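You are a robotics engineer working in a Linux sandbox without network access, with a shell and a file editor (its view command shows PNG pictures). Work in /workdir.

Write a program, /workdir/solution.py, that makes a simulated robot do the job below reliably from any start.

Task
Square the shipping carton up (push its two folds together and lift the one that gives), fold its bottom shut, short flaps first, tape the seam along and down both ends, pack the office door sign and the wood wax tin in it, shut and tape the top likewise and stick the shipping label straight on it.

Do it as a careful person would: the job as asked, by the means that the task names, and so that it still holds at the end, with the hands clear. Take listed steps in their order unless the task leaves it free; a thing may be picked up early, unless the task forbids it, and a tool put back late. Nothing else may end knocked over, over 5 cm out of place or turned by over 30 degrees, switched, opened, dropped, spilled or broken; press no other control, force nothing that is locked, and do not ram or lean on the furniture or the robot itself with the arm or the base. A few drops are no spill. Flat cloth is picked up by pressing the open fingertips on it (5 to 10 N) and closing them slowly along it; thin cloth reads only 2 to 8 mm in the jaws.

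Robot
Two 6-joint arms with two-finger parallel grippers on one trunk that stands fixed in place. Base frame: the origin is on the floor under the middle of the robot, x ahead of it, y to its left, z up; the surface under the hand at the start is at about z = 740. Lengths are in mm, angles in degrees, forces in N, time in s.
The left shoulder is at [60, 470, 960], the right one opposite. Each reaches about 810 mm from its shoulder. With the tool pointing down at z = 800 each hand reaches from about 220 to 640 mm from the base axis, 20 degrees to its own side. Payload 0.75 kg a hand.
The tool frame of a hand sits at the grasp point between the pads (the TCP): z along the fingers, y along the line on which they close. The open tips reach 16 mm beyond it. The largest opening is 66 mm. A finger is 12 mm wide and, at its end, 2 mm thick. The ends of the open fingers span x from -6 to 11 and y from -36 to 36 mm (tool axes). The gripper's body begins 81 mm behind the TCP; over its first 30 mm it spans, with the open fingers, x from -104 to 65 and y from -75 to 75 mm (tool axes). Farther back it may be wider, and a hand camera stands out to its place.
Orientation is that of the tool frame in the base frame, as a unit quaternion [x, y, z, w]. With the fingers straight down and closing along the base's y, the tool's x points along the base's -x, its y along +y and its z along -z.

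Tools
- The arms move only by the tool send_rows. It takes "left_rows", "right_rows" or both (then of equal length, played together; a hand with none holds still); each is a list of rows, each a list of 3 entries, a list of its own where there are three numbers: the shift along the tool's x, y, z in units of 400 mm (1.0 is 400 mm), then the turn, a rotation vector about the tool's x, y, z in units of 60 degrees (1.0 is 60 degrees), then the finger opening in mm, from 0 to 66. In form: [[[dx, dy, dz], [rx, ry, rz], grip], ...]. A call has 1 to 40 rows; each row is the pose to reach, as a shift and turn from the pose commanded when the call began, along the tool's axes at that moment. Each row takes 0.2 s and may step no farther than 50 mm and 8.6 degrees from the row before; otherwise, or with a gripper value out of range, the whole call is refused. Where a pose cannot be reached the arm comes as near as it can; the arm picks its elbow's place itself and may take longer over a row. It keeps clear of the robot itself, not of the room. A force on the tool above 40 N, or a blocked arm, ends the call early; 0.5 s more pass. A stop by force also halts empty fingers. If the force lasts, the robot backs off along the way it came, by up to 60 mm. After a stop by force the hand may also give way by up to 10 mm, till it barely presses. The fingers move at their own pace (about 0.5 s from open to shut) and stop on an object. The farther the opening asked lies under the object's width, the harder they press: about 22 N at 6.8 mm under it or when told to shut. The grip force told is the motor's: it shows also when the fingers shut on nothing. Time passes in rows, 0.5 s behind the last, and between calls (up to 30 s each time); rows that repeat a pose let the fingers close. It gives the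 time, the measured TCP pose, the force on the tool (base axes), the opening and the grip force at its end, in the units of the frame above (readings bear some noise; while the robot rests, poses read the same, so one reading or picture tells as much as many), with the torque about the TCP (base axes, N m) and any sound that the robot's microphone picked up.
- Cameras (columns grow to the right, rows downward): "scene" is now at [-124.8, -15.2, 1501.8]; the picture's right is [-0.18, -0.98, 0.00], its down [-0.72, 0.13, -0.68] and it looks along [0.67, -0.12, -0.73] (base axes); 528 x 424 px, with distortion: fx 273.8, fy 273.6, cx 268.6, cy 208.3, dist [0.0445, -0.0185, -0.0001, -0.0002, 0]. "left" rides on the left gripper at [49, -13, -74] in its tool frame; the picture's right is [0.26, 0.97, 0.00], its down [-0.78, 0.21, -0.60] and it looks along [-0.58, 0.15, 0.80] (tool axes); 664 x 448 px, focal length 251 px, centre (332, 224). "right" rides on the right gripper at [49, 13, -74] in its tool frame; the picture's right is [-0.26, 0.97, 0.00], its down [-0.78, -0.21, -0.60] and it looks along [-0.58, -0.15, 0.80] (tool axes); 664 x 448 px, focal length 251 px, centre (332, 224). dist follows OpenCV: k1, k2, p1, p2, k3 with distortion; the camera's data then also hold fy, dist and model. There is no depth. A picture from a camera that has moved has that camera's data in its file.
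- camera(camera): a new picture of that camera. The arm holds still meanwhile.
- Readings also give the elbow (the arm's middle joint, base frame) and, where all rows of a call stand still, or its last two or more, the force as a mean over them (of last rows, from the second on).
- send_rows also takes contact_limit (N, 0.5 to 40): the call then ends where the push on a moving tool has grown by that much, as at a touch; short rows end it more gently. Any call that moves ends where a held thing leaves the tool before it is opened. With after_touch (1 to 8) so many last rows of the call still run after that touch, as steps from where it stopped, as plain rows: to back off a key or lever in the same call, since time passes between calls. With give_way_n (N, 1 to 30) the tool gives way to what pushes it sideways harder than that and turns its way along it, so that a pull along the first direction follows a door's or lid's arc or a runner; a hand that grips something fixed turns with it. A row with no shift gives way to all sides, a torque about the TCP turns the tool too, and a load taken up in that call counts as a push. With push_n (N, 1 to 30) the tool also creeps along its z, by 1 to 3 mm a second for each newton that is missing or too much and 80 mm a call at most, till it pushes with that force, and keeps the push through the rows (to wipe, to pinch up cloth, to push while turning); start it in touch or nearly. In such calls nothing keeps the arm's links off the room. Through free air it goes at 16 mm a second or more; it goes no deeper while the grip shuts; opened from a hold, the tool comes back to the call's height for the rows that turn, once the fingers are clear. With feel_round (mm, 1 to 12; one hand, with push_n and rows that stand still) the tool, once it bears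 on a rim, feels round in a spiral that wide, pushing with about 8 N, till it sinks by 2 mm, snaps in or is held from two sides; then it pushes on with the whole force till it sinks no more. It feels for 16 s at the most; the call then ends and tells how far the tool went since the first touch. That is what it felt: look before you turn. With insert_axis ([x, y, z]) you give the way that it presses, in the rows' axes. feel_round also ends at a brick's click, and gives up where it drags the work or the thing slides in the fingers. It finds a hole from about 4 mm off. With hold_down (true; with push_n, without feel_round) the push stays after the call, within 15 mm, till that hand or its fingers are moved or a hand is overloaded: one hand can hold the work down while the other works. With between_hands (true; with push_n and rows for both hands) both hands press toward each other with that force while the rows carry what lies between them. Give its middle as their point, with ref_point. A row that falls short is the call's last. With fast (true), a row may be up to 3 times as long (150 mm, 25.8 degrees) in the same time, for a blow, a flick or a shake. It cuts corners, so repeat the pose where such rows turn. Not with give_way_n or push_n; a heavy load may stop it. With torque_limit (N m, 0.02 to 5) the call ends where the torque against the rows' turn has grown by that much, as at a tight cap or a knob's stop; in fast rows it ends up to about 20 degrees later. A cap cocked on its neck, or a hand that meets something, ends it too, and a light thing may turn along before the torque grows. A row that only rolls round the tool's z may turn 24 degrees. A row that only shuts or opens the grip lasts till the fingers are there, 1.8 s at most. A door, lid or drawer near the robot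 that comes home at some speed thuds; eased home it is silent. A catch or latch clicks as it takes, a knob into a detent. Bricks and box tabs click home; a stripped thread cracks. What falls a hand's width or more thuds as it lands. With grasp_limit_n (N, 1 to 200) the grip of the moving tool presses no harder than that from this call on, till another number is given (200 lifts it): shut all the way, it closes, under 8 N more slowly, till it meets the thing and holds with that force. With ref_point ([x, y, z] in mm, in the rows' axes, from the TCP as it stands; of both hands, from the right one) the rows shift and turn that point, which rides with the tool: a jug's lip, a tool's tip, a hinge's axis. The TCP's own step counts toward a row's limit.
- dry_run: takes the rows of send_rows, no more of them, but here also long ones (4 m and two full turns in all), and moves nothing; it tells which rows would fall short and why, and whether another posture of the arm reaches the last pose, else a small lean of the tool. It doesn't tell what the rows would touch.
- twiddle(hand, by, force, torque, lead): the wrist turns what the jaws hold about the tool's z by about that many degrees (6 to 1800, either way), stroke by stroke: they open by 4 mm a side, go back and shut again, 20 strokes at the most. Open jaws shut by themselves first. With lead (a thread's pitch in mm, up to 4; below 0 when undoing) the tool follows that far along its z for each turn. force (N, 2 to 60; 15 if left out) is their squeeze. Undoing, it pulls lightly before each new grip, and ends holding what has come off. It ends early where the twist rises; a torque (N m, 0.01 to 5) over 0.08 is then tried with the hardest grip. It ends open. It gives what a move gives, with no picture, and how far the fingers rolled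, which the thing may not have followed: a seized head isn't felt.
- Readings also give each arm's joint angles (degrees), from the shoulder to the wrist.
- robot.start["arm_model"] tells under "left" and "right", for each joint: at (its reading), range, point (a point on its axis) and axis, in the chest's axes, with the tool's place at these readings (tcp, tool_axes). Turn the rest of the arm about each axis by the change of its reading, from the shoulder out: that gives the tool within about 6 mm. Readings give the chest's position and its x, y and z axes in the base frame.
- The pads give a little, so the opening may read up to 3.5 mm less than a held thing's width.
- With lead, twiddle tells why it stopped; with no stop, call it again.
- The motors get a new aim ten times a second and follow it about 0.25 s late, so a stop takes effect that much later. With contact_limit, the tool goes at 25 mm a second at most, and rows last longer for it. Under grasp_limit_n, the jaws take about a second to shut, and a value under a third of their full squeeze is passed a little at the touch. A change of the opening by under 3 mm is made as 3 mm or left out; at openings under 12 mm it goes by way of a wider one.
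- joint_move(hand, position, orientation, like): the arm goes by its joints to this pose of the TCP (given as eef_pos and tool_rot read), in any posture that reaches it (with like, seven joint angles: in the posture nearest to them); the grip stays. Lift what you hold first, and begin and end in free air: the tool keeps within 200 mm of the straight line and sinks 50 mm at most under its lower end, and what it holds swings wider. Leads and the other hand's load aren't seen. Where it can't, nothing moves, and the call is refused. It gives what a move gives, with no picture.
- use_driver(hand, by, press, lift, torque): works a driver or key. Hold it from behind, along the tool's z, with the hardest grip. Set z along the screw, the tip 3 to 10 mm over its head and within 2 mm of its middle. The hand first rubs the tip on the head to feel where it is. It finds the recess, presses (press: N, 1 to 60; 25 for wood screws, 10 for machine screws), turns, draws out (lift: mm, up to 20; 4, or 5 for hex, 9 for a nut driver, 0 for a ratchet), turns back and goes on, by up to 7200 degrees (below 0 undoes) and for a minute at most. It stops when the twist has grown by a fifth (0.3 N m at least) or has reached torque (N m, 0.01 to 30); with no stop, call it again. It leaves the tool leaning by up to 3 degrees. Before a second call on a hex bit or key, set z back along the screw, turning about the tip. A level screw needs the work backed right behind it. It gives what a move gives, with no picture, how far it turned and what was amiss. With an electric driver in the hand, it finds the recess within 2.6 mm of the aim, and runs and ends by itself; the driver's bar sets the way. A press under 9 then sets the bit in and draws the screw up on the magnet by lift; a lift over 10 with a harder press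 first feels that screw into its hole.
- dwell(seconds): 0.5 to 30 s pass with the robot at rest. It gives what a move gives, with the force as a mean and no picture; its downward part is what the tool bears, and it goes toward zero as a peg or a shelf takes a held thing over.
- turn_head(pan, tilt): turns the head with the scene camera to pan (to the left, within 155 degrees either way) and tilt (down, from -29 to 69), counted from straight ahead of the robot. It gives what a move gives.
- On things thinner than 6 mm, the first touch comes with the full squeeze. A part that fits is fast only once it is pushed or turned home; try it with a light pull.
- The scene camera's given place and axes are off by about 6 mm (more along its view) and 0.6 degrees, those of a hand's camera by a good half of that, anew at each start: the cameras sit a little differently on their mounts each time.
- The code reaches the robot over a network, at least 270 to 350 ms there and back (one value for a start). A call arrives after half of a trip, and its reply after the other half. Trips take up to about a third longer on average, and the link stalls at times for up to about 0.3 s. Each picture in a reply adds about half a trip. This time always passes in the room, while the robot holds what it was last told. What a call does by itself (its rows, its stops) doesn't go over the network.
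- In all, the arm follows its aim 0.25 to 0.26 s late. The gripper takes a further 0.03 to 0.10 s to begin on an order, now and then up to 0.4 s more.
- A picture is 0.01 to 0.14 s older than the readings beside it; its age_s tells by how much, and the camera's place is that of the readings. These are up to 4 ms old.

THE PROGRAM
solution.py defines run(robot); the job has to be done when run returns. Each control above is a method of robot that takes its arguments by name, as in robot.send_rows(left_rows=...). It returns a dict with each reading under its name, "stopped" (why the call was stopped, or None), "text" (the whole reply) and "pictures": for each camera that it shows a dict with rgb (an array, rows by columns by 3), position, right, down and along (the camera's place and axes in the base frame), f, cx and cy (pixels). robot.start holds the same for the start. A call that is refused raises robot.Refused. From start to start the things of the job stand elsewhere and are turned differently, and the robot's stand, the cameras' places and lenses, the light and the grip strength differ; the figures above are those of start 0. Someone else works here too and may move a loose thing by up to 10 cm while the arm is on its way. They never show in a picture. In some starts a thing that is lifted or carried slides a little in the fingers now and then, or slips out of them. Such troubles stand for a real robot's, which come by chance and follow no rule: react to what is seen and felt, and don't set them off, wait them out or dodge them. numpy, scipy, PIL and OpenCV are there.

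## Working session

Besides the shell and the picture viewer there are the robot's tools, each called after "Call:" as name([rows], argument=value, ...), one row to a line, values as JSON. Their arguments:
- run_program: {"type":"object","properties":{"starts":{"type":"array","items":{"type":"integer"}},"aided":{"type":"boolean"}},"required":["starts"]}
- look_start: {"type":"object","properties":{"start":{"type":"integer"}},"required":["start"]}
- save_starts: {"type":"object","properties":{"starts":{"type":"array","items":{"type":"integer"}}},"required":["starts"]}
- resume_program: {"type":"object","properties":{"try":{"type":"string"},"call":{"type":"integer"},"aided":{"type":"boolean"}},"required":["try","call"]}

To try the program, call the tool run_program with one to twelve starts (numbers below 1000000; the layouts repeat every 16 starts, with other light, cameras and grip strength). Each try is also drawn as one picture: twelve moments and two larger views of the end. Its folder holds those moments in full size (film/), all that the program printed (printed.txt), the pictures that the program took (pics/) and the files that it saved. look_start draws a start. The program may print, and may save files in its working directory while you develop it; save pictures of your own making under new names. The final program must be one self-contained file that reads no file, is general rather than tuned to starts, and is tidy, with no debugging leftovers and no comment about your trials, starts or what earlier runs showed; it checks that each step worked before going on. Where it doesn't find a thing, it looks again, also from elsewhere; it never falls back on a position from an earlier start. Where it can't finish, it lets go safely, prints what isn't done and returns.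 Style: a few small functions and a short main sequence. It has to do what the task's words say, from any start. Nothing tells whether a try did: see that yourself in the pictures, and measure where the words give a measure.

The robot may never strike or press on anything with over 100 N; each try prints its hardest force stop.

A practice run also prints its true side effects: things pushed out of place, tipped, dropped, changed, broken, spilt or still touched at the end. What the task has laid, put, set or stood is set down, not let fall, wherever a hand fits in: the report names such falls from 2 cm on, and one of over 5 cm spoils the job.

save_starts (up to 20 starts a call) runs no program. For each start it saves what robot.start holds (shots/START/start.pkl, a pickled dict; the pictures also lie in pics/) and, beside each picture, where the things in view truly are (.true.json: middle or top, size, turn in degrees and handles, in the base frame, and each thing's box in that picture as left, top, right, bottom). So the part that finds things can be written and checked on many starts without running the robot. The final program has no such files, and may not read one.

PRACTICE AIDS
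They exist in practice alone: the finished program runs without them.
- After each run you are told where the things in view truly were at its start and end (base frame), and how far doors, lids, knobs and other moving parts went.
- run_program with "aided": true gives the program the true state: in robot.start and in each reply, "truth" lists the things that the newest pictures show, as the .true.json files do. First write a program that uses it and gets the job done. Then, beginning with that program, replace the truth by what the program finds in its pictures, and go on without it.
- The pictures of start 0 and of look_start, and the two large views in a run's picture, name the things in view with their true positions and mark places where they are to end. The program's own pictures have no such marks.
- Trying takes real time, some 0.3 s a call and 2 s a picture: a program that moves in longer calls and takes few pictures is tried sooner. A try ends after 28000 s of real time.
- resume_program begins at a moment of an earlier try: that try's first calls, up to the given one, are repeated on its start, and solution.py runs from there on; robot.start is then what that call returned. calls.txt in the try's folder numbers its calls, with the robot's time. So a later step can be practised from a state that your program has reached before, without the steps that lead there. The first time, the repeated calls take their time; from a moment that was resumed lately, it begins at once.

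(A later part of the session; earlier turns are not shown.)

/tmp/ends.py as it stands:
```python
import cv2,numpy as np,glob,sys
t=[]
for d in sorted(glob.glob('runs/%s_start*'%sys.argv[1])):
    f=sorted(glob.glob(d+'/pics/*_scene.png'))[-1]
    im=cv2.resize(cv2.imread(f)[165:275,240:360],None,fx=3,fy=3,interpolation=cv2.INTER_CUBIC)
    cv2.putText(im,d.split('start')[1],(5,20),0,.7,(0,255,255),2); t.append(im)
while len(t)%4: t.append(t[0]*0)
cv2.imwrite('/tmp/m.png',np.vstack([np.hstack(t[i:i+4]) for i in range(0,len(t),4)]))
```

Call:
run_program(starts=[72,73,74,75,76,77,78,79,80,81,82,83])

```text
start 72: the program ran to its end; ended at 1471 s after 617 calls; force stops 1, the hardest at 42 N; side effects: none; picture: runs/096_start72/film.png
truly, at the start (base frame, mm): shipping carton middle [401.0, -87.0, 742.0], turned -72.0 degrees; office door sign middle [406.0, 142.0, 752.0], turned -7.0 degrees; shipping carton inside top [358.0, -101.0, 818.0], turned -72.0 degrees; wood wax tin middle [423.0, 258.0, 753.0], turned -49.0 degrees; shipping label middle [599.0, 179.0, 815.0], turned -117.0 degrees; shipping carton back wall middle [448.0, -229.0, 751.0], turned to 178.0 degrees (shut 90.0, open 0.0); shipping carton back bottom flap middle [363.0, -257.0, 751.0], turned to 0.0 degrees (shut 90.0, open 0.0); shipping carton front bottom flap middle [316.0, -115.0, 742.0], turned to 0.0 degrees (shut 90.0, open 0.0); shipping carton left bottom flap middle [309.0, -80.0, 748.0], turned to 0.0 degrees (shut 90.0, open 0.0); shipping carton left wall middle [390.0, -54.0, 748.0], turned to 2.0 degrees (shut 90.0, open 0.0); shipping carton back top flap middle [532.0, -202.0, 751.0], turned to 0.0 degrees (shut 90.0, open 0.0); shipping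 carton front top flap middle [485.0, -59.0, 742.0], turned to 0.0 degrees (shut 90.0, open 0.0); shipping carton left top flap middle [470.0, -27.0, 748.0], turned to 0.0 degrees (shut 90.0, open 0.0); red tape gun middle [507.0, -455.0, 769.0], turned -4.0 degrees; label feeder middle [622.0, 167.0, 777.0], turned -117.0 degrees
truly, at the end (base frame, mm): shipping carton middle [300.0, -189.0, 792.0], turned 136.0 degrees; shipping label middle [366.0, -104.0, 845.0], turned -133.0 degrees; shipping carton front top flap middle [326.0, -161.0, 843.0], turned to 90.2 degrees (shut 90.0, open 0.0); shipping carton left top flap middle [404.0, -183.0, 838.0], turned to 91.3 degrees (shut 90.0, open 0.0); red tape gun middle [515.0, -456.0, 769.0], turned -13.0 degrees; shipping carton left wall middle [432.0, -209.0, 792.0], turned to 88.1 degrees (shut 90.0, open 0.0)
truly, parts that move: shipping carton back wall turns from 90 (shut) to 0 (open) degrees: 178 at the start, 45 to 178 on the way, 91.9 at the end; shipping carton back bottom flap turns from 90 (shut) to 0 (open) degrees: 0 at the start, -31 to 90.3 on the way, 90 at the end; shipping carton front bottom flap turns from 90 (shut) to 0 (open) degrees: 0 at the start, -34.2 to 90.3 on the way, 90 at the end; shipping carton left bottom flap turns from 90 (shut) to 0 (open) degrees: 0 at the start, 0 to 147.3 on the way, 89.7 at the end; shipping carton left wall turns from 90 (shut) to 0 (open) degrees: 2 at the start, 2 to 135 on the way, 88.1 at the end; shipping carton back top flap turns from 90 (shut) to 0 (open) degrees: 0 at the start, -34.3 to 90.4 on the way, 90.3 at the end; shipping carton front top flap turns from 90 (shut) to 0 (open) degrees: 0 at the start, -38.1 to 90.4 on the way,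 90.2 at the end; shipping carton left top flap turns from 90 (shut) to 0 (open) degrees: 0 at the start, 0 to 151.8 on the way, 91.3 at the end
Done.

start 73: the program ran to its end; ended at 1467 s after 597 calls; force stops 0; side effects: none; picture: runs/096_start73/film.png
truly, at the start (base frame, mm): shipping carton middle [415.0, -100.0, 742.0], turned -73.0 degrees; office door sign middle [335.0, 72.0, 752.0], turned 10.0 degrees; shipping carton inside top [373.0, -113.0, 818.0], turned -73.0 degrees; wood wax tin middle [391.0, 204.0, 753.0], turned 66.0 degrees; shipping label middle [545.0, 128.0, 815.0], turned -69.0 degrees; shipping carton left bottom flap middle [324.0, -92.0, 748.0], turned to 0.0 degrees (shut 90.0, open 0.0); shipping carton front bottom flap middle [330.0, -126.0, 742.0], turned to 0.0 degrees (shut 90.0, open 0.0); shipping carton left wall middle [405.0, -67.0, 748.0], turned to 2.0 degrees (shut 90.0, open 0.0); shipping carton back bottom flap middle [374.0, -270.0, 751.0], turned to 0.0 degrees (shut 90.0, open 0.0); label feeder middle [569.0, 138.0, 777.0], turned -69.0 degrees; shipping carton left top flap middle [486.0, -42.0, 748.0], turned to 0.0 degrees (shut 90.0, open 0.0); shipping carton back wall middle [459.0, -244.0, 751.0], turned to 178.0 degrees (shut 90.0, open 0.0); shipping carton front top flap middle [500.0, -74.0, 742.0], turned to 0.0 degrees (shut 90.0, open 0.0); shipping carton back top flap middle [544.0, -218.0, 751.0], turned to 0.0 degrees (shut 90.0, open 0.0); red tape gun middle [476.0, -458.0, 769.0], turned 11.0 degrees
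truly, at the end (base frame, mm): shipping carton middle [287.0, -178.0, 792.0], turned 141.0 degrees; shipping label middle [349.0, -88.0, 846.0], turned -128.0 degrees; red tape gun middle [478.0, -460.0, 769.0], turned 10.0 degrees; shipping carton front top flap middle [311.0, -149.0, 843.0], turned to 90.4 degrees (shut 90.0, open 0.0); shipping carton left top flap middle [392.0, -164.0, 838.0], turned to 92.1 degrees (shut 90.0, open 0.0); shipping carton left wall middle [422.0, -188.0, 792.0], turned to 89.8 degrees (shut 90.0, open 0.0)
truly, parts that move: shipping carton left bottom flap turns from 90 (shut) to 0 (open) degrees: 0 at the start, -0.6 to 143.4 on the way, 89.7 at the end; shipping carton front bottom flap turns from 90 (shut) to 0 (open) degrees: 0 at the start, -34.4 to 90.3 on the way, 90 at the end; shipping carton left wall turns from 90 (shut) to 0 (open) degrees: 2 at the start, 2 to 135 on the way, 89.8 at the end; shipping carton back bottom flap turns from 90 (shut) to 0 (open) degrees: 0 at the start, -31.9 to 90.3 on the way, 90 at the end; shipping carton left top flap turns from 90 (shut) to 0 (open) degrees: 0 at the start, 0 to 152.3 on the way, 92.1 at the end; shipping carton back wall turns from 90 (shut) to 0 (open) degrees: 178 at the start, 45 to 178 on the way, 90.2 at the end; shipping carton front top flap turns from 90 (shut) to 0 (open) degrees: 0 at the start, -30.5 to 90.5 on the way, 90.4 at the end; shipping carton back top flap turns from 90 (shut) to 0 (open) degrees: 0 at the start, -32.7 to 90.5 on the way, 90.5 at the end
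Done.

start 74: the program ran to its end; ended at 1541 s after 645 calls; force stops 0; side effects: none; picture: runs/096_start74/film.png
truly, at the start (base frame, mm): office door sign middle [439.0, 135.0, 752.0], turned -179.0 degrees; shipping carton inside top [466.0, -121.0, 818.0], turned -128.0 degrees; wood wax tin middle [360.0, 17.0, 753.0], turned 102.0 degrees; shipping label middle [595.0, 135.0, 815.0], turned -126.0 degrees; shipping carton back wall middle [408.0, -266.0, 751.0], turned to 178.0 degrees (shut 90.0, open 0.0); shipping carton back bottom flap middle [338.0, -211.0, 751.0], turned to 0.0 degrees (shut 90.0, open 0.0); shipping carton right bottom flap middle [320.0, -241.0, 744.0], turned to -0.0 degrees (shut 90.0, open 0.0); shipping carton back top flap middle [478.0, -321.0, 751.0], turned to 0.0 degrees (shut 90.0, open 0.0); shipping carton front bottom flap middle [431.0, -93.0, 742.0], turned to 0.0 degrees (shut 90.0, open 0.0); shipping carton left wall middle [523.0, -121.0, 748.0], turned to 2.0 degrees (shut 90.0, open 0.0); shipping carton left bottom flap middle [456.0, -68.0, 748.0], turned to 0.0 degrees (shut 90.0, open 0.0); shipping carton front top flap middle [571.0, -203.0, 742.0], turned to 0.0 degrees (shut 90.0, open 0.0); shipping carton left top flap middle [589.0, -173.0, 748.0], turned to 0.0 degrees (shut 90.0, open 0.0); red tape gun middle [524.0, -544.0, 769.0], turned 17.0 degrees
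truly, at the end (base frame, mm): shipping carton middle [297.0, -189.0, 792.0], turned 135.0 degrees; shipping label middle [365.0, -107.0, 845.0], turned -135.0 degrees; shipping carton front top flap middle [324.0, -162.0, 843.0], turned to 90.2 degrees (shut 90.0, open 0.0); shipping carton left top flap middle [400.0, -185.0, 838.0], turned to 91.1 degrees (shut 90.0, open 0.0); red tape gun middle [523.0, -544.0, 769.0], turned 20.0 degrees; shipping carton left wall middle [428.0, -211.0, 792.0], turned to 87.4 degrees (shut 90.0, open 0.0)
truly, parts that move: shipping carton back wall turns from 90 (shut) to 0 (open) degrees: 178 at the start, 45 to 178 on the way, 92.6 at the end; shipping carton back bottom flap turns from 90 (shut) to 0 (open) degrees: 0 at the start, -34.8 to 90.3 on the way, 90 at the end; shipping carton right bottom flap turns from 90 (shut) to 0 (open) degrees: -0 at the start, -0.4 to 144.9 on the way, 89.7 at the end; shipping carton back top flap turns from 90 (shut) to 0 (open) degrees: 0 at the start, -38.7 to 90.5 on the way, 90.5 at the end; shipping carton front bottom flap turns from 90 (shut) to 0 (open) degrees: 0 at the start, -34.3 to 90.3 on the way, 90 at the end; shipping carton left wall turns from 90 (shut) to 0 (open) degrees: 2 at the start, 2 to 135 on the way, 87.4 at the end; shipping carton left bottom flap turns from 90 (shut) to 0 (open) degrees: 0 at the start, -0.8 to 149.3 on the way, 89.7 at the end; shipping carton front top flap turns from 90 (shut) to 0 (open) degrees: 0 at the start, -36.6 to 90.4 on the way, 90.2 at the end
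Trouble: the wax tin was missed
Done.

start 75: the program ran to its end; ended at 1390 s after 563 calls; force stops 0; side effects: none; picture: runs/096_start75/film.png
truly, at the start (base frame, mm): shipping carton middle [456.0, -57.0, 742.0], turned -79.0 degrees; office door sign middle [393.0, 158.0, 752.0], turned 173.0 degrees; shipping carton inside top [412.0, -65.0, 818.0], turned -79.0 degrees; wood wax tin middle [447.0, 309.0, 753.0], turned -99.0 degrees; shipping label middle [560.0, 192.0, 815.0], turned -80.0 degrees; shipping carton left bottom flap middle [366.0, -38.0, 748.0], turned to 0.0 degrees (shut 90.0, open 0.0); shipping carton front bottom flap middle [368.0, -74.0, 742.0], turned to 0.0 degrees (shut 90.0, open 0.0); label feeder middle [585.0, 197.0, 777.0], turned -80.0 degrees; shipping carton back bottom flap middle [397.0, -221.0, 751.0], turned to 0.0 degrees (shut 90.0, open 0.0); shipping carton left wall middle [449.0, -22.0, 748.0], turned to 2.0 degrees (shut 90.0, open 0.0); shipping carton back wall middle [484.0, -204.0, 751.0], turned to 178.0 degrees (shut 90.0, open 0.0); shipping carton left top flap middle [532.0, -6.0, 748.0], turned to 0.0 degrees (shut 90.0, open 0.0); shipping carton front top flap middle [543.0, -40.0, 742.0], turned to 0.0 degrees (shut 90.0, open 0.0); shipping carton back top flap middle [571.0, -187.0, 751.0], turned to 0.0 degrees (shut 90.0, open 0.0)
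truly, at the end (base frame, mm): shipping carton middle [271.0, -179.0, 792.0], turned 138.0 degrees; shipping label middle [339.0, -95.0, 845.0], turned -132.0 degrees; shipping carton front top flap middle [296.0, -150.0, 843.0], turned to 90.4 degrees (shut 90.0, open 0.0); red tape gun middle [488.0, -459.0, 769.0], turned 35.0 degrees; shipping carton left top flap middle [377.0, -170.0, 838.0], turned to 92.5 degrees (shut 90.0, open 0.0); shipping carton left wall middle [405.0, -196.0, 792.0], turned to 89.6 degrees (shut 90.0, open 0.0)
truly, parts that move: shipping carton left bottom flap turns from 90 (shut) to 0 (open) degrees: 0 at the start, -1.3 to 143.7 on the way, 89.7 at the end; shipping carton front bottom flap turns from 90 (shut) to 0 (open) degrees: 0 at the start, -34.2 to 90.3 on the way, 90 at the end; shipping carton back bottom flap turns from 90 (shut) to 0 (open) degrees: 0 at the start, -29.8 to 90.4 on the way, 90 at the end; shipping carton left wall turns from 90 (shut) to 0 (open) degrees: 2 at the start, 2 to 135 on the way, 89.6 at the end; shipping carton back wall turns from 90 (shut) to 0 (open) degrees: 178 at the start, 45 to 178 on the way, 90.4 at the end; shipping carton left top flap turns from 90 (shut) to 0 (open) degrees: 0 at the start, 0 to 152.3 on the way, 92.5 at the end; shipping carton front top flap turns from 90 (shut) to 0 (open) degrees: 0 at the start, -34.2 to 90.6 on the way, 90.4 at the end; shipping carton back top flap turns from 90 (shut) to 0 (open) degrees: 0 at the start, -34.2 to 90.6 on the way, 90.5 at the end
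Done.

start 76: the program ran to its end; ended at 1405 s after 582 calls; force stops 0; side effects: none; picture: runs/096_start76/film.png
truly, at the start (base frame, mm): shipping carton middle [420.0, -105.0, 742.0], turned -90.0 degrees; office door sign middle [384.0, 41.0, 752.0], turned 176.0 degrees; shipping carton inside top [375.0, -105.0, 818.0], turned -90.0 degrees; wood wax tin middle [342.0, 157.0, 753.0], turned -52.0 degrees; shipping label middle [520.0, 160.0, 815.0], turned -90.0 degrees; shipping carton left wall middle [420.0, -70.0, 748.0], turned to 2.0 degrees (shut 90.0, open 0.0); shipping carton front bottom flap middle [331.0, -105.0, 742.0], turned to 0.0 degrees (shut 90.0, open 0.0); shipping carton left bottom flap middle [335.0, -70.0, 748.0], turned to 0.0 degrees (shut 90.0, open 0.0); shipping carton back wall middle [420.0, -255.0, 751.0], turned to 178.0 degrees (shut 90.0, open 0.0); shipping carton back bottom flap middle [331.0, -255.0, 751.0], turned to 0.0 degrees (shut 90.0, open 0.0); label feeder middle [546.0, 160.0, 777.0], turned -90.0 degrees; shipping carton left top flap middle [505.0, -70.0, 748.0], turned to 0.0 degrees (shut 90.0, open 0.0); shipping carton front top flap middle [509.0, -105.0, 742.0], turned to 0.0 degrees (shut 90.0, open 0.0); shipping carton back top flap middle [509.0, -255.0, 751.0], turned to 0.0 degrees (shut 90.0, open 0.0); leaflet middle [779.0, -180.0, 873.0], turned -90.0 degrees; red tape gun middle [439.0, -516.0, 769.0], turned 10.0 degrees
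truly, at the end (base frame, mm): shipping carton middle [279.0, -184.0, 792.0], turned 139.0 degrees; shipping label middle [347.0, -91.0, 845.0], turned -131.0 degrees; red tape gun middle [443.0, -517.0, 769.0], turned 11.0 degrees; shipping carton front top flap middle [304.0, -155.0, 843.0], turned to 90.3 degrees (shut 90.0, open 0.0); shipping carton left top flap middle [385.0, -173.0, 839.0], turned to 90.9 degrees (shut 90.0, open 0.0); shipping carton left wall middle [414.0, -198.0, 792.0], turned to 89.4 degrees (shut 90.0, open 0.0)
truly, parts that move: shipping carton left wall turns from 90 (shut) to 0 (open) degrees: 2 at the start, 2 to 135 on the way, 89.4 at the end; shipping carton front bottom flap turns from 90 (shut) to 0 (open) degrees: 0 at the start, -34.4 to 90.3 on the way, 90 at the end; shipping carton left bottom flap turns from 90 (shut) to 0 (open) degrees: 0 at the start, -0.6 to 143.5 on the way, 89.7 at the end; shipping carton back wall turns from 90 (shut) to 0 (open) degrees: 178 at the start, 45 to 178 on the way, 90.6 at the end; shipping carton back bottom flap turns from 90 (shut) to 0 (open) degrees: 0 at the start, -31.6 to 90.4 on the way, 90 at the end; shipping carton left top flap turns from 90 (shut) to 0 (open) degrees: 0 at the start, 0 to 148.9 on the way, 90.9 at the end; shipping carton front top flap turns from 90 (shut) to 0 (open) degrees: 0 at the start, -35.6 to 90.5 on the way, 90.3 at the end; shipping carton back top flap turns from 90 (shut) to 0 (open) degrees: 0 at the start, -33 to 90.5 on the way, 90.4 at the end
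Done.

start 77: the program ran to its end; ended at 1482 s after 604 calls; force stops 0; side effects: none; picture: runs/096_start77/film.png
truly, at the start (base frame, mm): shipping carton middle [469.0, -147.0, 742.0], turned -75.0 degrees; office door sign middle [474.0, 88.0, 752.0], turned 19.0 degrees; shipping carton inside top [426.0, -158.0, 818.0], turned -75.0 degrees; wood wax tin middle [444.0, 184.0, 753.0], turned 113.0 degrees; shipping label middle [640.0, 133.0, 815.0], turned -108.0 degrees; shipping carton left bottom flap middle [378.0, -135.0, 748.0], turned to 0.0 degrees (shut 90.0, open 0.0); shipping carton front bottom flap middle [383.0, -170.0, 742.0], turned to 0.0 degrees (shut 90.0, open 0.0); shipping carton left wall middle [460.0, -113.0, 748.0], turned to 2.0 degrees (shut 90.0, open 0.0); shipping carton left top flap middle [542.0, -92.0, 748.0], turned to 0.0 degrees (shut 90.0, open 0.0); shipping carton back bottom flap middle [421.0, -315.0, 751.0], turned to 0.0 degrees (shut 90.0, open 0.0); label feeder middle [665.0, 125.0, 777.0], turned -108.0 degrees; shipping carton front top flap middle [555.0, -125.0, 742.0], turned to 0.0 degrees (shut 90.0, open 0.0); shipping carton back wall middle [507.0, -292.0, 751.0], turned to 178.0 degrees (shut 90.0, open 0.0)
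truly, at the end (base frame, mm): shipping carton middle [349.0, -219.0, 792.0], turned 131.0 degrees; shipping label middle [426.0, -141.0, 845.0], turned -139.0 degrees; shipping carton front top flap middle [378.0, -194.0, 843.0], turned to 90.2 degrees (shut 90.0, open 0.0); shipping carton left top flap middle [452.0, -223.0, 838.0], turned to 91.1 degrees (shut 90.0, open 0.0); shipping carton left wall middle [478.0, -251.0, 792.0], turned to 87.4 degrees (shut 90.0, open 0.0)
truly, parts that move: shipping carton left bottom flap turns from 90 (shut) to 0 (open) degrees: 0 at the start, 0 to 152.3 on the way, 89.7 at the end; shipping carton front bottom flap turns from 90 (shut) to 0 (open) degrees: 0 at the start, -34.5 to 90.4 on the way, 90 at the end; shipping carton left wall turns from 90 (shut) to 0 (open) degrees: 2 at the start, 2 to 135 on the way, 87.4 at the end; shipping carton left top flap turns from 90 (shut) to 0 (open) degrees: 0 at the start, 0 to 151.8 on the way, 91.1 at the end; shipping carton back bottom flap turns from 90 (shut) to 0 (open) degrees: 0 at the start, -35.3 to 90.4 on the way, 90 at the end; shipping carton front top flap turns from 90 (shut) to 0 (open) degrees: 0 at the start, -35.7 to 90.4 on the way, 90.2 at the end; shipping carton back wall turns from 90 (shut) to 0 (open) degrees: 178 at the start, 45 to 178 on the way, 92.6 at the end; shipping carton back top flap turns from 90 (shut) to 0 (open) degrees: 0 at the start, -31.3 to 90.4 on the way, 90.4 at the end
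Trouble: the wax tin was missed
Done.

start 78: the program ran to its end; ended at 1452 s after 596 calls; force stops 0; side effects: none; picture: runs/096_start78/film.png
truly, at the start (base frame, mm): office door sign middle [349.0, 54.0, 752.0], turned -11.0 degrees; shipping carton inside top [449.0, -225.0, 818.0], turned -103.0 degrees; wood wax tin middle [335.0, -47.0, 753.0], turned 79.0 degrees; shipping label middle [535.0, 46.0, 815.0], turned -117.0 degrees; shipping carton back bottom flap middle [373.0, -361.0, 751.0], turned to 0.0 degrees (shut 90.0, open 0.0); shipping carton back wall middle [459.0, -381.0, 751.0], turned to 178.0 degrees (shut 90.0, open 0.0); shipping carton front bottom flap middle [406.0, -215.0, 742.0], turned to 0.0 degrees (shut 90.0, open 0.0); shipping carton left bottom flap middle [418.0, -182.0, 748.0], turned to 0.0 degrees (shut 90.0, open 0.0); shipping carton left wall middle [501.0, -201.0, 748.0], turned to 2.0 degrees (shut 90.0, open 0.0); shipping carton back top flap middle [546.0, -401.0, 751.0], turned to 0.0 degrees (shut 90.0, open 0.0); label feeder middle [558.0, 35.0, 777.0], turned -117.0 degrees; shipping carton front top flap middle [579.0, -255.0, 742.0], turned to 0.0 degrees (shut 90.0, open 0.0); shipping carton left top flap middle [583.0, -220.0, 748.0], turned to 0.0 degrees (shut 90.0, open 0.0); red tape gun middle [456.0, -607.0, 769.0], turned 8.0 degrees; leaflet middle [739.0, -322.0, 873.0], turned -92.0 degrees
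truly, at the end (base frame, mm): shipping carton middle [285.0, -175.0, 792.0], turned 140.0 degrees; shipping label middle [348.0, -91.0, 845.0], turned -131.0 degrees; red tape gun middle [458.0, -606.0, 769.0], turned 10.0 degrees; shipping carton front top flap middle [309.0, -146.0, 843.0], turned to 90.4 degrees (shut 90.0, open 0.0); shipping carton left top flap middle [390.0, -164.0, 838.0], turned to 91.9 degrees (shut 90.0, open 0.0)
truly, parts that move: shipping carton back bottom flap turns from 90 (shut) to 0 (open) degrees: 0 at the start, -28.3 to 90.3 on the way, 90 at the end; shipping carton back wall turns from 90 (shut) to 0 (open) degrees: 178 at the start, 45 to 178 on the way, 90.5 at the end; shipping carton front bottom flap turns from 90 (shut) to 0 (open) degrees: 0 at the start, -33.9 to 90.3 on the way, 90 at the end; shipping carton left bottom flap turns from 90 (shut) to 0 (open) degrees: 0 at the start, 0 to 137.9 on the way, 89.7 at the end; shipping carton left wall turns from 90 (shut) to 0 (open) degrees: 2 at the start, 2 to 135 on the way, 89.5 at the end; shipping carton back top flap turns from 90 (shut) to 0 (open) degrees: 0 at the start, -33.1 to 90.5 on the way, 90.5 at the end; shipping carton front top flap turns from 90 (shut) to 0 (open) degrees: 0 at the start, -34.6 to 90.6 on the way, 90.4 at the end; shipping carton left top flap turns from 90 (shut) to 0 (open) degrees: 0 at the start, 0 to 150.2 on the way, 91.9 at the end
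Trouble: the wax tin was missed
Done.

start 79: the program ran to its end; ended at 1415 s after 575 calls; force stops 0; side effects: none; picture: runs/096_start79/film.png
truly, at the start (base frame, mm): shipping carton middle [342.0, -142.0, 742.0], turned -80.0 degrees; office door sign middle [339.0, 62.0, 752.0], turned -7.0 degrees; shipping carton inside top [298.0, -150.0, 818.0], turned -80.0 degrees; wood wax tin middle [290.0, 171.0, 753.0], turned -168.0 degrees; shipping label middle [505.0, 130.0, 815.0], turned -102.0 degrees; shipping carton back wall middle [368.0, -290.0, 751.0], turned to 178.0 degrees (shut 90.0, open 0.0); shipping carton back top flap middle [456.0, -275.0, 751.0], turned to 0.0 degrees (shut 90.0, open 0.0); shipping carton left wall middle [336.0, -108.0, 748.0], turned to 2.0 degrees (shut 90.0, open 0.0); shipping carton back bottom flap middle [281.0, -305.0, 751.0], turned to 0.0 degrees (shut 90.0, open 0.0); shipping carton front top flap middle [430.0, -127.0, 742.0], turned to 0.0 degrees (shut 90.0, open 0.0); shipping carton front bottom flap middle [255.0, -158.0, 742.0], turned to 0.0 degrees (shut 90.0, open 0.0); shipping carton left top flap middle [420.0, -93.0, 748.0], turned to 0.0 degrees (shut 90.0, open 0.0); shipping carton left bottom flap middle [253.0, -122.0, 748.0], turned to 0.0 degrees (shut 90.0, open 0.0); label feeder middle [531.0, 125.0, 777.0], turned -102.0 degrees; leaflet middle [730.0, -264.0, 873.0], turned -83.0 degrees; red tape gun middle [377.0, -593.0, 769.0], turned 18.0 degrees
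truly, at the end (base frame, mm): shipping carton middle [295.0, -177.0, 793.0], turned 141.0 degrees; shipping label middle [359.0, -91.0, 845.0], turned -129.0 degrees; red tape gun middle [377.0, -593.0, 769.0], turned 21.0 degrees; shipping carton front top flap middle [319.0, -147.0, 843.0], turned to 90.3 degrees (shut 90.0, open 0.0); shipping carton left top flap middle [399.0, -162.0, 838.0], turned to 92.1 degrees (shut 90.0, open 0.0)
truly, parts that move: shipping carton back wall turns from 90 (shut) to 0 (open) degrees: 178 at the start, 45 to 178 on the way, 90.9 at the end; shipping carton back top flap turns from 90 (shut) to 0 (open) degrees: 0 at the start, -32.9 to 90.5 on the way, 90.5 at the end; shipping carton left wall turns from 90 (shut) to 0 (open) degrees: 2 at the start, 2 to 135 on the way, 89.1 at the end; shipping carton back bottom flap turns from 90 (shut) to 0 (open) degrees: 0 at the start, -30 to 90.3 on the way, 90 at the end; shipping carton front top flap turns from 90 (shut) to 0 (open) degrees: 0 at the start, -32.2 to 90.5 on the way, 90.3 at the end; shipping carton front bottom flap turns from 90 (shut) to 0 (open) degrees: 0 at the start, -34.1 to 90.3 on the way, 90 at the end; shipping carton left top flap turns from 90 (shut) to 0 (open) degrees: 0 at the start, 0 to 152.3 on the way, 92.1 at the end; shipping carton left bottom flap turns from 90 (shut) to 0 (open) degrees: 0 at the start, 0 to 145.2 on the way, 89.7 at the end
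Done.

start 80: the program ran to its end; ended at 1687 s after 676 calls; force stops 0; side effects: none; picture: runs/096_start80/film.png
truly, at the start (base frame, mm): office door sign middle [359.0, 60.0, 752.0], turned -93.0 degrees; shipping carton inside top [462.0, -139.0, 818.0], turned -120.0 degrees; wood wax tin middle [353.0, 209.0, 753.0], turned -148.0 degrees; shipping label middle [562.0, 62.0, 815.0], turned -76.0 degrees; shipping carton back bottom flap middle [349.0, -246.0, 751.0], turned to 0.0 degrees (shut 90.0, open 0.0); shipping carton back wall middle [425.0, -291.0, 751.0], turned to 178.0 degrees (shut 90.0, open 0.0); shipping carton front bottom flap middle [424.0, -117.0, 742.0], turned to 0.0 degrees (shut 90.0, open 0.0); shipping carton left bottom flap middle [445.0, -88.0, 748.0], turned to 0.0 degrees (shut 90.0, open 0.0); shipping carton left wall middle [519.0, -131.0, 748.0], turned to 2.0 degrees (shut 90.0, open 0.0); shipping carton back top flap middle [502.0, -336.0, 751.0], turned to 0.0 degrees (shut 90.0, open 0.0); shipping carton front top flap middle [578.0, -206.0, 742.0], turned to 0.0 degrees (shut 90.0, open 0.0); shipping carton left top flap middle [592.0, -174.0, 748.0], turned to 0.0 degrees (shut 90.0, open 0.0); red tape gun middle [443.0, -514.0, 769.0], turned 5.0 degrees; label feeder middle [587.0, 68.0, 777.0], turned -76.0 degrees
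truly, at the end (base frame, mm): shipping carton middle [291.0, -175.0, 792.0], turned 142.0 degrees; shipping label middle [356.0, -87.0, 846.0], turned -127.0 degrees; red tape gun middle [443.0, -516.0, 769.0], turned 6.0 degrees; shipping carton front top flap middle [314.0, -145.0, 843.0], turned to 90.2 degrees (shut 90.0, open 0.0); shipping carton left top flap middle [396.0, -159.0, 839.0], turned to 90.0 degrees (shut 90.0, open 0.0); shipping carton left wall middle [426.0, -183.0, 792.0], turned to 89.7 degrees (shut 90.0, open 0.0)
truly, parts that move: shipping carton back bottom flap turns from 90 (shut) to 0 (open) degrees: 0 at the start, -30.3 to 90.3 on the way, 90 at the end; shipping carton back wall turns from 90 (shut) to 0 (open) degrees: 178 at the start, 45 to 178 on the way, 90.3 at the end; shipping carton front bottom flap turns from 90 (shut) to 0 (open) degrees: 0 at the start, -34.4 to 90.3 on the way, 90 at the end; shipping carton left bottom flap turns from 90 (shut) to 0 (open) degrees: 0 at the start, -0.8 to 140.5 on the way, 89.7 at the end; shipping carton left wall turns from 90 (shut) to 0 (open) degrees: 2 at the start, 2 to 135 on the way, 89.7 at the end; shipping carton back top flap turns from 90 (shut) to 0 (open) degrees: 0 at the start, -34.7 to 90.4 on the way, 90.3 at the end; shipping carton front top flap turns from 90 (shut) to 0 (open) degrees: 0 at the start, -35.7 to 90.4 on the way, 90.2 at the end; shipping carton left top flap turns from 90 (shut) to 0 (open) degrees: 0 at the start, -0.1 to 144 on the way, 90 at the end
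Trouble: the carton does not stand up
Done.

start 81: the program ran to its end; ended at 1423 s after 574 calls; force stops 0; side effects: none; picture: runs/096_start81/film.png
truly, at the start (base frame, mm): shipping carton middle [395.0, -139.0, 742.0], turned -87.0 degrees; office door sign middle [424.0, 276.0, 752.0], turned 91.0 degrees; shipping carton inside top [350.0, -141.0, 818.0], turned -87.0 degrees; wood wax tin middle [318.0, 128.0, 753.0], turned -137.0 degrees; shipping label middle [603.0, 141.0, 815.0], turned -100.0 degrees; shipping carton left wall middle [393.0, -104.0, 748.0], turned to 2.0 degrees (shut 90.0, open 0.0); shipping carton front bottom flap middle [306.0, -143.0, 742.0], turned to 0.0 degrees (shut 90.0, open 0.0); shipping carton left bottom flap middle [308.0, -108.0, 748.0], turned to 0.0 degrees (shut 90.0, open 0.0); shipping carton back wall middle [402.0, -288.0, 751.0], turned to 178.0 degrees (shut 90.0, open 0.0); shipping carton back bottom flap middle [313.0, -293.0, 751.0], turned to 0.0 degrees (shut 90.0, open 0.0); shipping carton front top flap middle [483.0, -134.0, 742.0], turned to 0.0 degrees (shut 90.0, open 0.0); shipping carton left top flap middle [478.0, -99.0, 748.0], turned to 0.0 degrees (shut 90.0, open 0.0); shipping carton back top flap middle [491.0, -284.0, 751.0], turned to 0.0 degrees (shut 90.0, open 0.0); red tape gun middle [460.0, -478.0, 769.0], turned 17.0 degrees; leaflet middle [755.0, -186.0, 873.0], turned -88.0 degrees
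truly, at the end (base frame, mm): shipping carton middle [289.0, -177.0, 792.0], turned 141.0 degrees; shipping label middle [356.0, -91.0, 845.0], turned -129.0 degrees; red tape gun middle [462.0, -481.0, 769.0], turned 19.0 degrees; shipping carton front top flap middle [313.0, -147.0, 843.0], turned to 90.3 degrees (shut 90.0, open 0.0); shipping carton left top flap middle [394.0, -163.0, 839.0], turned to 90.9 degrees (shut 90.0, open 0.0); shipping carton left wall middle [424.0, -187.0, 792.0], turned to 89.5 degrees (shut 90.0, open 0.0)
truly, parts that move: shipping carton left wall turns from 90 (shut) to 0 (open) degrees: 2 at the start, 2 to 135 on the way, 89.5 at the end; shipping carton front bottom flap turns from 90 (shut) to 0 (open) degrees: 0 at the start, -33.9 to 90.3 on the way, 90 at the end; shipping carton left bottom flap turns from 90 (shut) to 0 (open) degrees: 0 at the start, -0.6 to 146.4 on the way, 89.7 at the end; shipping carton back wall turns from 90 (shut) to 0 (open) degrees: 178 at the start, 45 to 178 on the way, 90.5 at the end; shipping carton back bottom flap turns from 90 (shut) to 0 (open) degrees: 0 at the start, -30.1 to 90.3 on the way, 90 at the end; shipping carton front top flap turns from 90 (shut) to 0 (open) degrees: 0 at the start, -34.5 to 90.5 on the way, 90.3 at the end; shipping carton left top flap turns from 90 (shut) to 0 (open) degrees: 0 at the start, 0 to 148.2 on the way, 90.9 at the end; shipping carton back top flap turns from 90 (shut) to 0 (open) degrees: 0 at the start, -35.1 to 90.5 on the way, 90.4 at the end
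Done.

start 82: the program ran to its end; ended at 1441 s after 579 calls; force stops 0; side effects: none; picture: runs/096_start82/film.png
truly, at the start (base frame, mm): shipping carton middle [355.0, -152.0, 742.0], turned -75.0 degrees; office door sign middle [345.0, 70.0, 752.0], turned -141.0 degrees; shipping carton inside top [312.0, -164.0, 818.0], turned -75.0 degrees; wood wax tin middle [294.0, 224.0, 753.0], turned -170.0 degrees; shipping label middle [480.0, 108.0, 815.0], turned -103.0 degrees; label feeder middle [506.0, 102.0, 777.0], turned -103.0 degrees; shipping carton left wall middle [345.0, -118.0, 748.0], turned to 2.0 degrees (shut 90.0, open 0.0); shipping carton left bottom flap middle [263.0, -140.0, 748.0], turned to 0.0 degrees (shut 90.0, open 0.0); shipping carton front bottom flap middle [269.0, -175.0, 742.0], turned to 0.0 degrees (shut 90.0, open 0.0); shipping carton left top flap middle [427.0, -96.0, 748.0], turned to 0.0 degrees (shut 90.0, open 0.0); shipping carton front top flap middle [440.0, -129.0, 742.0], turned to 0.0 degrees (shut 90.0, open 0.0); shipping carton back wall middle [394.0, -297.0, 751.0], turned to 178.0 degrees (shut 90.0, open 0.0); shipping carton back bottom flap middle [308.0, -320.0, 751.0], turned to 0.0 degrees (shut 90.0, open 0.0); shipping carton back top flap middle [479.0, -273.0, 751.0], turned to 0.0 degrees (shut 90.0, open 0.0); leaflet middle [715.0, -195.0, 873.0], turned -96.0 degrees
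truly, at the end (base frame, mm): shipping carton middle [285.0, -171.0, 792.0], turned 142.0 degrees; shipping label middle [345.0, -82.0, 845.0], turned -128.0 degrees; red tape gun middle [451.0, -569.0, 769.0], turned 6.0 degrees; shipping carton front top flap middle [309.0, -141.0, 843.0], turned to 90.5 degrees (shut 90.0, open 0.0); shipping carton left top flap middle [390.0, -155.0, 836.0], turned to 94.8 degrees (shut 90.0, open 0.0)
truly, parts that move: shipping carton left wall turns from 90 (shut) to 0 (open) degrees: 2 at the start, 2 to 135 on the way, 89.7 at the end; shipping carton left bottom flap turns from 90 (shut) to 0 (open) degrees: 0 at the start, -0.6 to 146.6 on the way, 89.7 at the end; shipping carton front bottom flap turns from 90 (shut) to 0 (open) degrees: 0 at the start, -34.4 to 90.3 on the way, 90 at the end; shipping carton left top flap turns from 90 (shut) to 0 (open) degrees: 0 at the start, 0 to 152.3 on the way, 94.8 at the end; shipping carton front top flap turns from 90 (shut) to 0 (open) degrees: 0 at the start, -34 to 90.7 on the way, 90.5 at the end; shipping carton back wall turns from 90 (shut) to 0 (open) degrees: 178 at the start, 45 to 178 on the way, 90.3 at the end; shipping carton back bottom flap turns from 90 (shut) to 0 (open) degrees: 0 at the start, -30.7 to 90.3 on the way, 90 at the end; shipping carton back top flap turns from 90 (shut) to 0 (open) degrees: 0 at the start, -34.5 to 90.7 on the way, 90.7 at the end
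Done.

start 83: the program ran to its end; ended at 1633 s after 641 calls; force stops 5, the hardest at 40 N; side effects: none; picture: runs/096_start83/film.png
truly, at the start (base frame, mm): office door sign middle [368.0, 7.0, 752.0], turned 87.0 degrees; shipping carton inside top [450.0, -217.0, 818.0], turned -81.0 degrees; wood wax tin middle [475.0, -27.0, 753.0], turned -56.0 degrees; shipping label middle [505.0, 170.0, 815.0], turned -102.0 degrees; shipping carton left bottom flap middle [404.0, -189.0, 748.0], turned to 0.0 degrees (shut 90.0, open 0.0); shipping carton front bottom flap middle [406.0, -224.0, 742.0], turned to 0.0 degrees (shut 90.0, open 0.0); shipping carton left wall middle [488.0, -175.0, 748.0], turned to 2.0 degrees (shut 90.0, open 0.0); shipping carton back bottom flap middle [430.0, -372.0, 751.0], turned to 0.0 degrees (shut 90.0, open 0.0); shipping carton left top flap middle [572.0, -161.0, 748.0], turned to 0.0 degrees (shut 90.0, open 0.0); shipping carton back wall middle [518.0, -358.0, 751.0], turned to 178.0 degrees (shut 90.0, open 0.0); shipping carton front top flap middle [581.0, -195.0, 742.0], turned to 0.0 degrees (shut 90.0, open 0.0); label feeder middle [530.0, 164.0, 777.0], turned -102.0 degrees; shipping carton back top flap middle [605.0, -343.0, 751.0], turned to 0.0 degrees (shut 90.0, open 0.0)
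truly, at the end (base frame, mm): shipping carton middle [391.0, -52.0, 792.0], turned 145.0 degrees; office door sign middle [407.0, -31.0, 759.0], turned 145.0 degrees; shipping carton inside top [434.0, 11.0, 748.0], turned 145.0 degrees; wood wax tin middle [387.0, -8.0, 784.0], turned -9.0 degrees; shipping label middle [505.0, 170.0, 815.0], turned -102.0 degrees; red tape gun middle [494.0, -563.0, 769.0], turned 17.0 degrees; shipping carton right top flap middle [371.0, 57.0, 850.0], turned to 73.1 degrees (shut 90.0, open 0.0)
truly, parts that move: shipping carton left bottom flap turns from 90 (shut) to 0 (open) degrees: 0 at the start, -1.3 to 146.8 on the way, 89.7 at the end; shipping carton front bottom flap turns from 90 (shut) to 0 (open) degrees: 0 at the start, -33.8 to 90.3 on the way, 90 at the end; shipping carton left wall turns from 90 (shut) to 0 (open) degrees: 2 at the start, 2 to 135 on the way, 87.5 at the end; shipping carton back bottom flap turns from 90 (shut) to 0 (open) degrees: 0 at the start, -33.8 to 90.3 on the way, 90 at the end; shipping carton left top flap turns from 90 (shut) to 0 (open) degrees: 0 at the start, 0 to 152.1 on the way, 91 at the end; shipping carton back wall turns from 90 (shut) to 0 (open) degrees: 178 at the start, 45 to 178 on the way, 92.5 at the end; shipping carton front top flap turns from 90 (shut) to 0 (open) degrees: 0 at the start, -36.6 to 19.1 on the way, -0.9 at the end; shipping carton back top flap turns from 90 (shut) to 0 (open) degrees: 0 at the start, -32.2 to 2.6 on the way, -5.5 at the end
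Trouble: stopped in row 14 (left hand): the held thing left the tool; the commanded pose is now the measured one
Trouble: stopped in row 3 (left hand): the arm was blocked (hand on something outside); the commanded pose is now the measured one
Trouble: stopped in row 2 (right hand): the force on the tool passed its limit at 40 N (the readings are from after the stop); the commanded pose is now the measured one
Trouble: stopped in row 2 (right hand): the force on the tool passed its limit at 40 N (the readings are from after the stop); the commanded pose is now the measured one
Trouble: stopped in row 2 (right hand): the force on the tool passed its limit at 40 N (the readings are from after the stop); the commanded pose is now the measured one
Trouble: stopped in row 2 (right hand): the force on the tool passed its limit at 40 N (the readings are from after the stop); the commanded pose is now the measured one
Trouble: stopped in row 2 (right hand): the force on the tool passed its limit at 40 N (the readings are from after the stop); the commanded pose is now the measured one
Not done: shut and tape the top, put the tape gun back again, stick the label on
```

```bash
cd /workdir; cp solution.py dev/old/solution_096.py; cp dev/job.py dev/old/job_096.py; cp dev/bench.py dev/old/bench_096.py; python3 /tmp/ends.py 096; ls runs/096_start83/pics | grep png | awk -F_ '$1>=380' | tr '\n' ' ' | sed 's/.png//g; s/_scene//g'; echo; ls runs/096_start80/pics | grep png | awk -F_ '$1<260 && $1>50' | tr '\n' ' ' | sed 's/.png//g; s/_scene//g'
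```

```text
386 387 389_left 400 408_left 410 411 413_left 431 433_left 435 438 446 449 464 465 469 485 486 487 488 492 509 510 511 513 521 525 542 543 544 546 554 558 575 576 577 580 588 592 609 610 611 614 622 626 643 644 645 647 655 659 
054_left 055_right 059 061 062 063 064 066_left 085 086 088_left 108 109 111 122 124 135 137 148 150 159 161 172 174 195 197 218 221 238 239 242 254 255 258 
```

View /tmp/m.png

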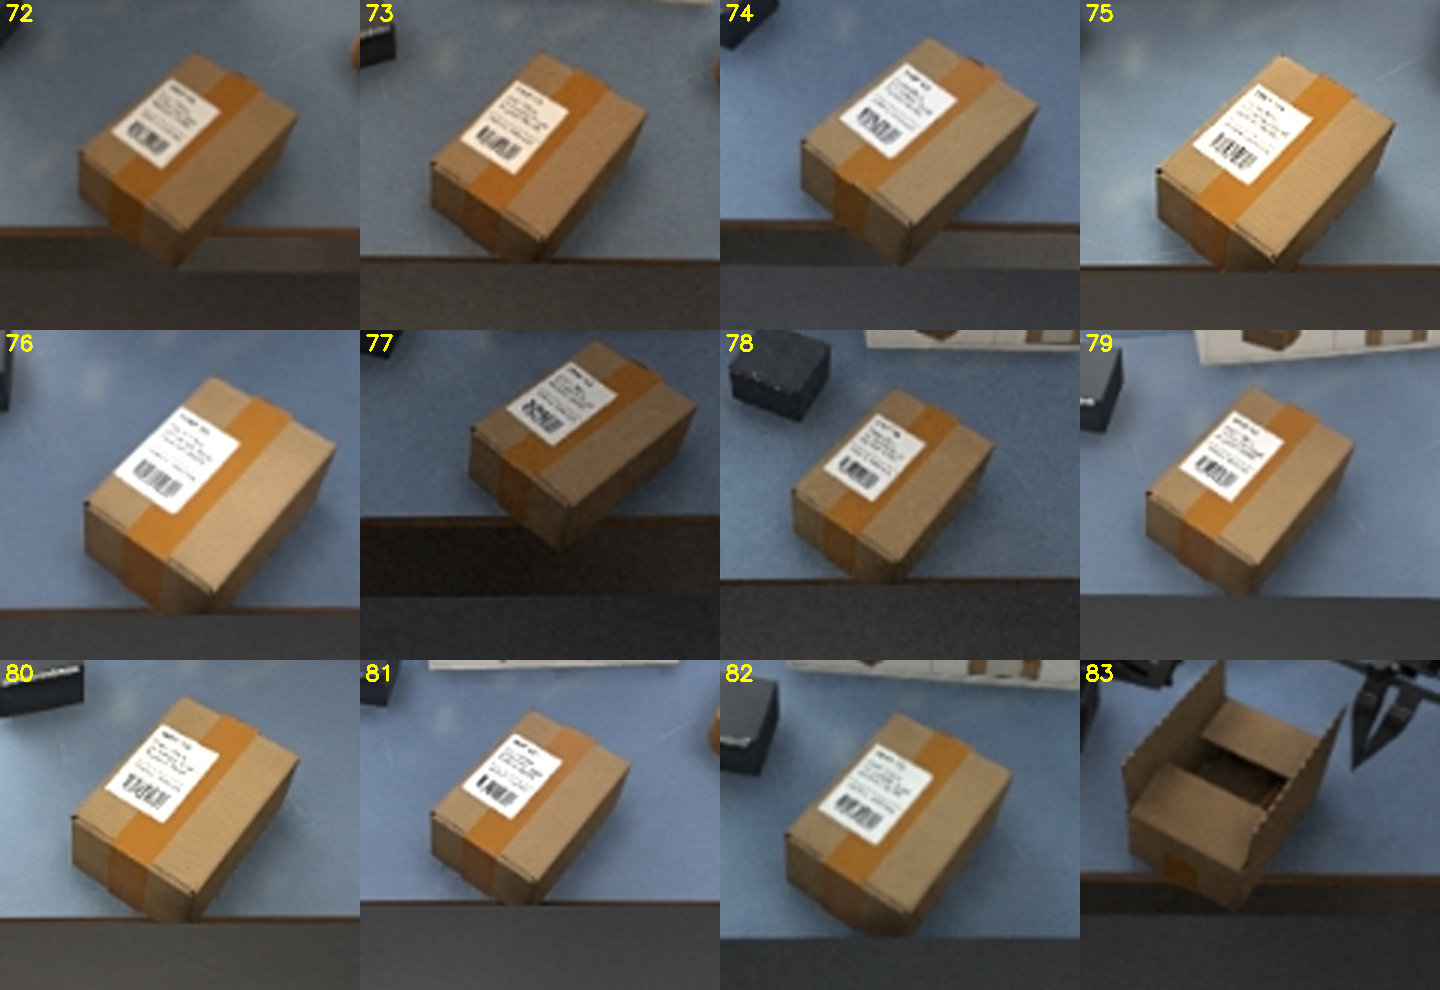

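```bash
cd /workdir; cat > /tmp/c.py <<'E'
import cv2,numpy as np
d='runs/096_start83/pics/'
t=[]
for n in (465,485,492,509,513,521,525,542,554,558,575):
    im=cv2.imread(d+'%03d_scene.png'%n)[125:275,215:365]
    im=cv2.resize(im,(300,300),interpolation=cv2.INTER_CUBIC); cv2.putText(im,str(n),(5,20),0,.7,(0,255,255),2); t.append(im)
t.insert(0,cv2.resize(cv2.imread(d+'433_left.png')[0:260,190:450],(300,300)))
cv2.imwrite('/tmp/m.png',np.vstack([np.hstack(t[:4]),np.hstack(t[4:8]),np.hstack(t[8:])]))
d='runs/096_start80/pics/'
t=[]
for n in (109,122,135,148,159,172,195,218):
    im=cv2.imread(d+'%03d_scene.png'%n)[120:270,190:420]
    im=cv2.resize(im,None,fx=1.5,fy=1.5,interpolation=cv2.INTER_CUBIC); cv2.putText(im,str(n),(5,20),0,.7,(0,255,255),2); t.append(im)
cv2.imwrite('/tmp/m2.png',np.vstack([np.hstack(t[:4]),np.hstack(t[4:8])]))
E
python3 /tmp/c.py; sed -n 484,580p runs/096_start83/calls.txt | awk '{printf "%s %s %s; ", $1,$2,substr($4,1,4)}'
```

```text
484 1246.9 send; 485 1252.4 send; 486 1253.7 send; 487 1254.1 came; 488 1260.7 send; 489 1266.8 send; 490 1268.5 send; 491 1268.8 came; 492 1270.7 send; 493 1271.8 send; 494 1273.7 send; 495 1275.1 send; 496 1276.5 send; 497 1278.0 send; 498 1279.3 send; 499 1281.0 send; 500 1284.1 send; 501 1285.8 send; 502 1288.9 send; 503 1290.0 join; 504 1291.1 join; 505 1297.4 send; 506 1303.7 send; 507 1305.7 send; 508 1306.1 came; 509 1306.8 came; 510 1307.6 came; 511 1314.5 send; 512 1314.9 came; 513 1317.1 send; 514 1318.1 send; 515 1319.2 send; 516 1324.5 send; 517 1328.0 send; 518 1333.5 send; 519 1334.6 send; 520 1335.0 came; 521 1341.7 send; 522 1347.8 send; 523 1349.2 send; 524 1349.7 came; 525 1351.7 send; 526 1352.8 send; 527 1354.9 send; 528 1356.4 send; 529 1357.6 send; 530 1359.2 send; 531 1360.4 send; 532 1362.0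 send; 533 1365.2 send; 534 1366.9 send; 535 1370.0 send; 536 1371.1 join; 537 1372.2 join; 538 1378.5 send; 539 1384.8 send; 540 1386.5 send; 541 1386.9 came; 542 1387.5 came; 543 1388.4 came; 544 1395.8 send; 545 1396.8 send; 546 1397.2 came; 547 1399.4 send; 548 1400.5 send; 549 1401.7 send; 550 1407.0 send; 551 1410.5 send; 552 1416.1 send; 553 1417.2 send; 554 1417.6 came; 555 1424.1 send; 556 1430.2 send; 557 1431.8 send; 558 1432.2 came; 559 1434.1 send; 560 1435.2 send; 561 1437.2 send; 562 1438.6 send; 563 1439.9 send; 564 1441.4 send; 565 1442.7 send; 566 1444.7 send; 567 1447.8 send; 568 1449.6 send; 569 1452.7 send; 570 1453.8 join; 571 1454.9 join; 572 1461.2 send; 573 1467.5 send; 574 1469.2 send; 575 1469.6 came; 576 1470.2 came; 577 1471.5 came; 578 1478.6 send; 579 1479.7 send; 580 1480.0 came; 
```

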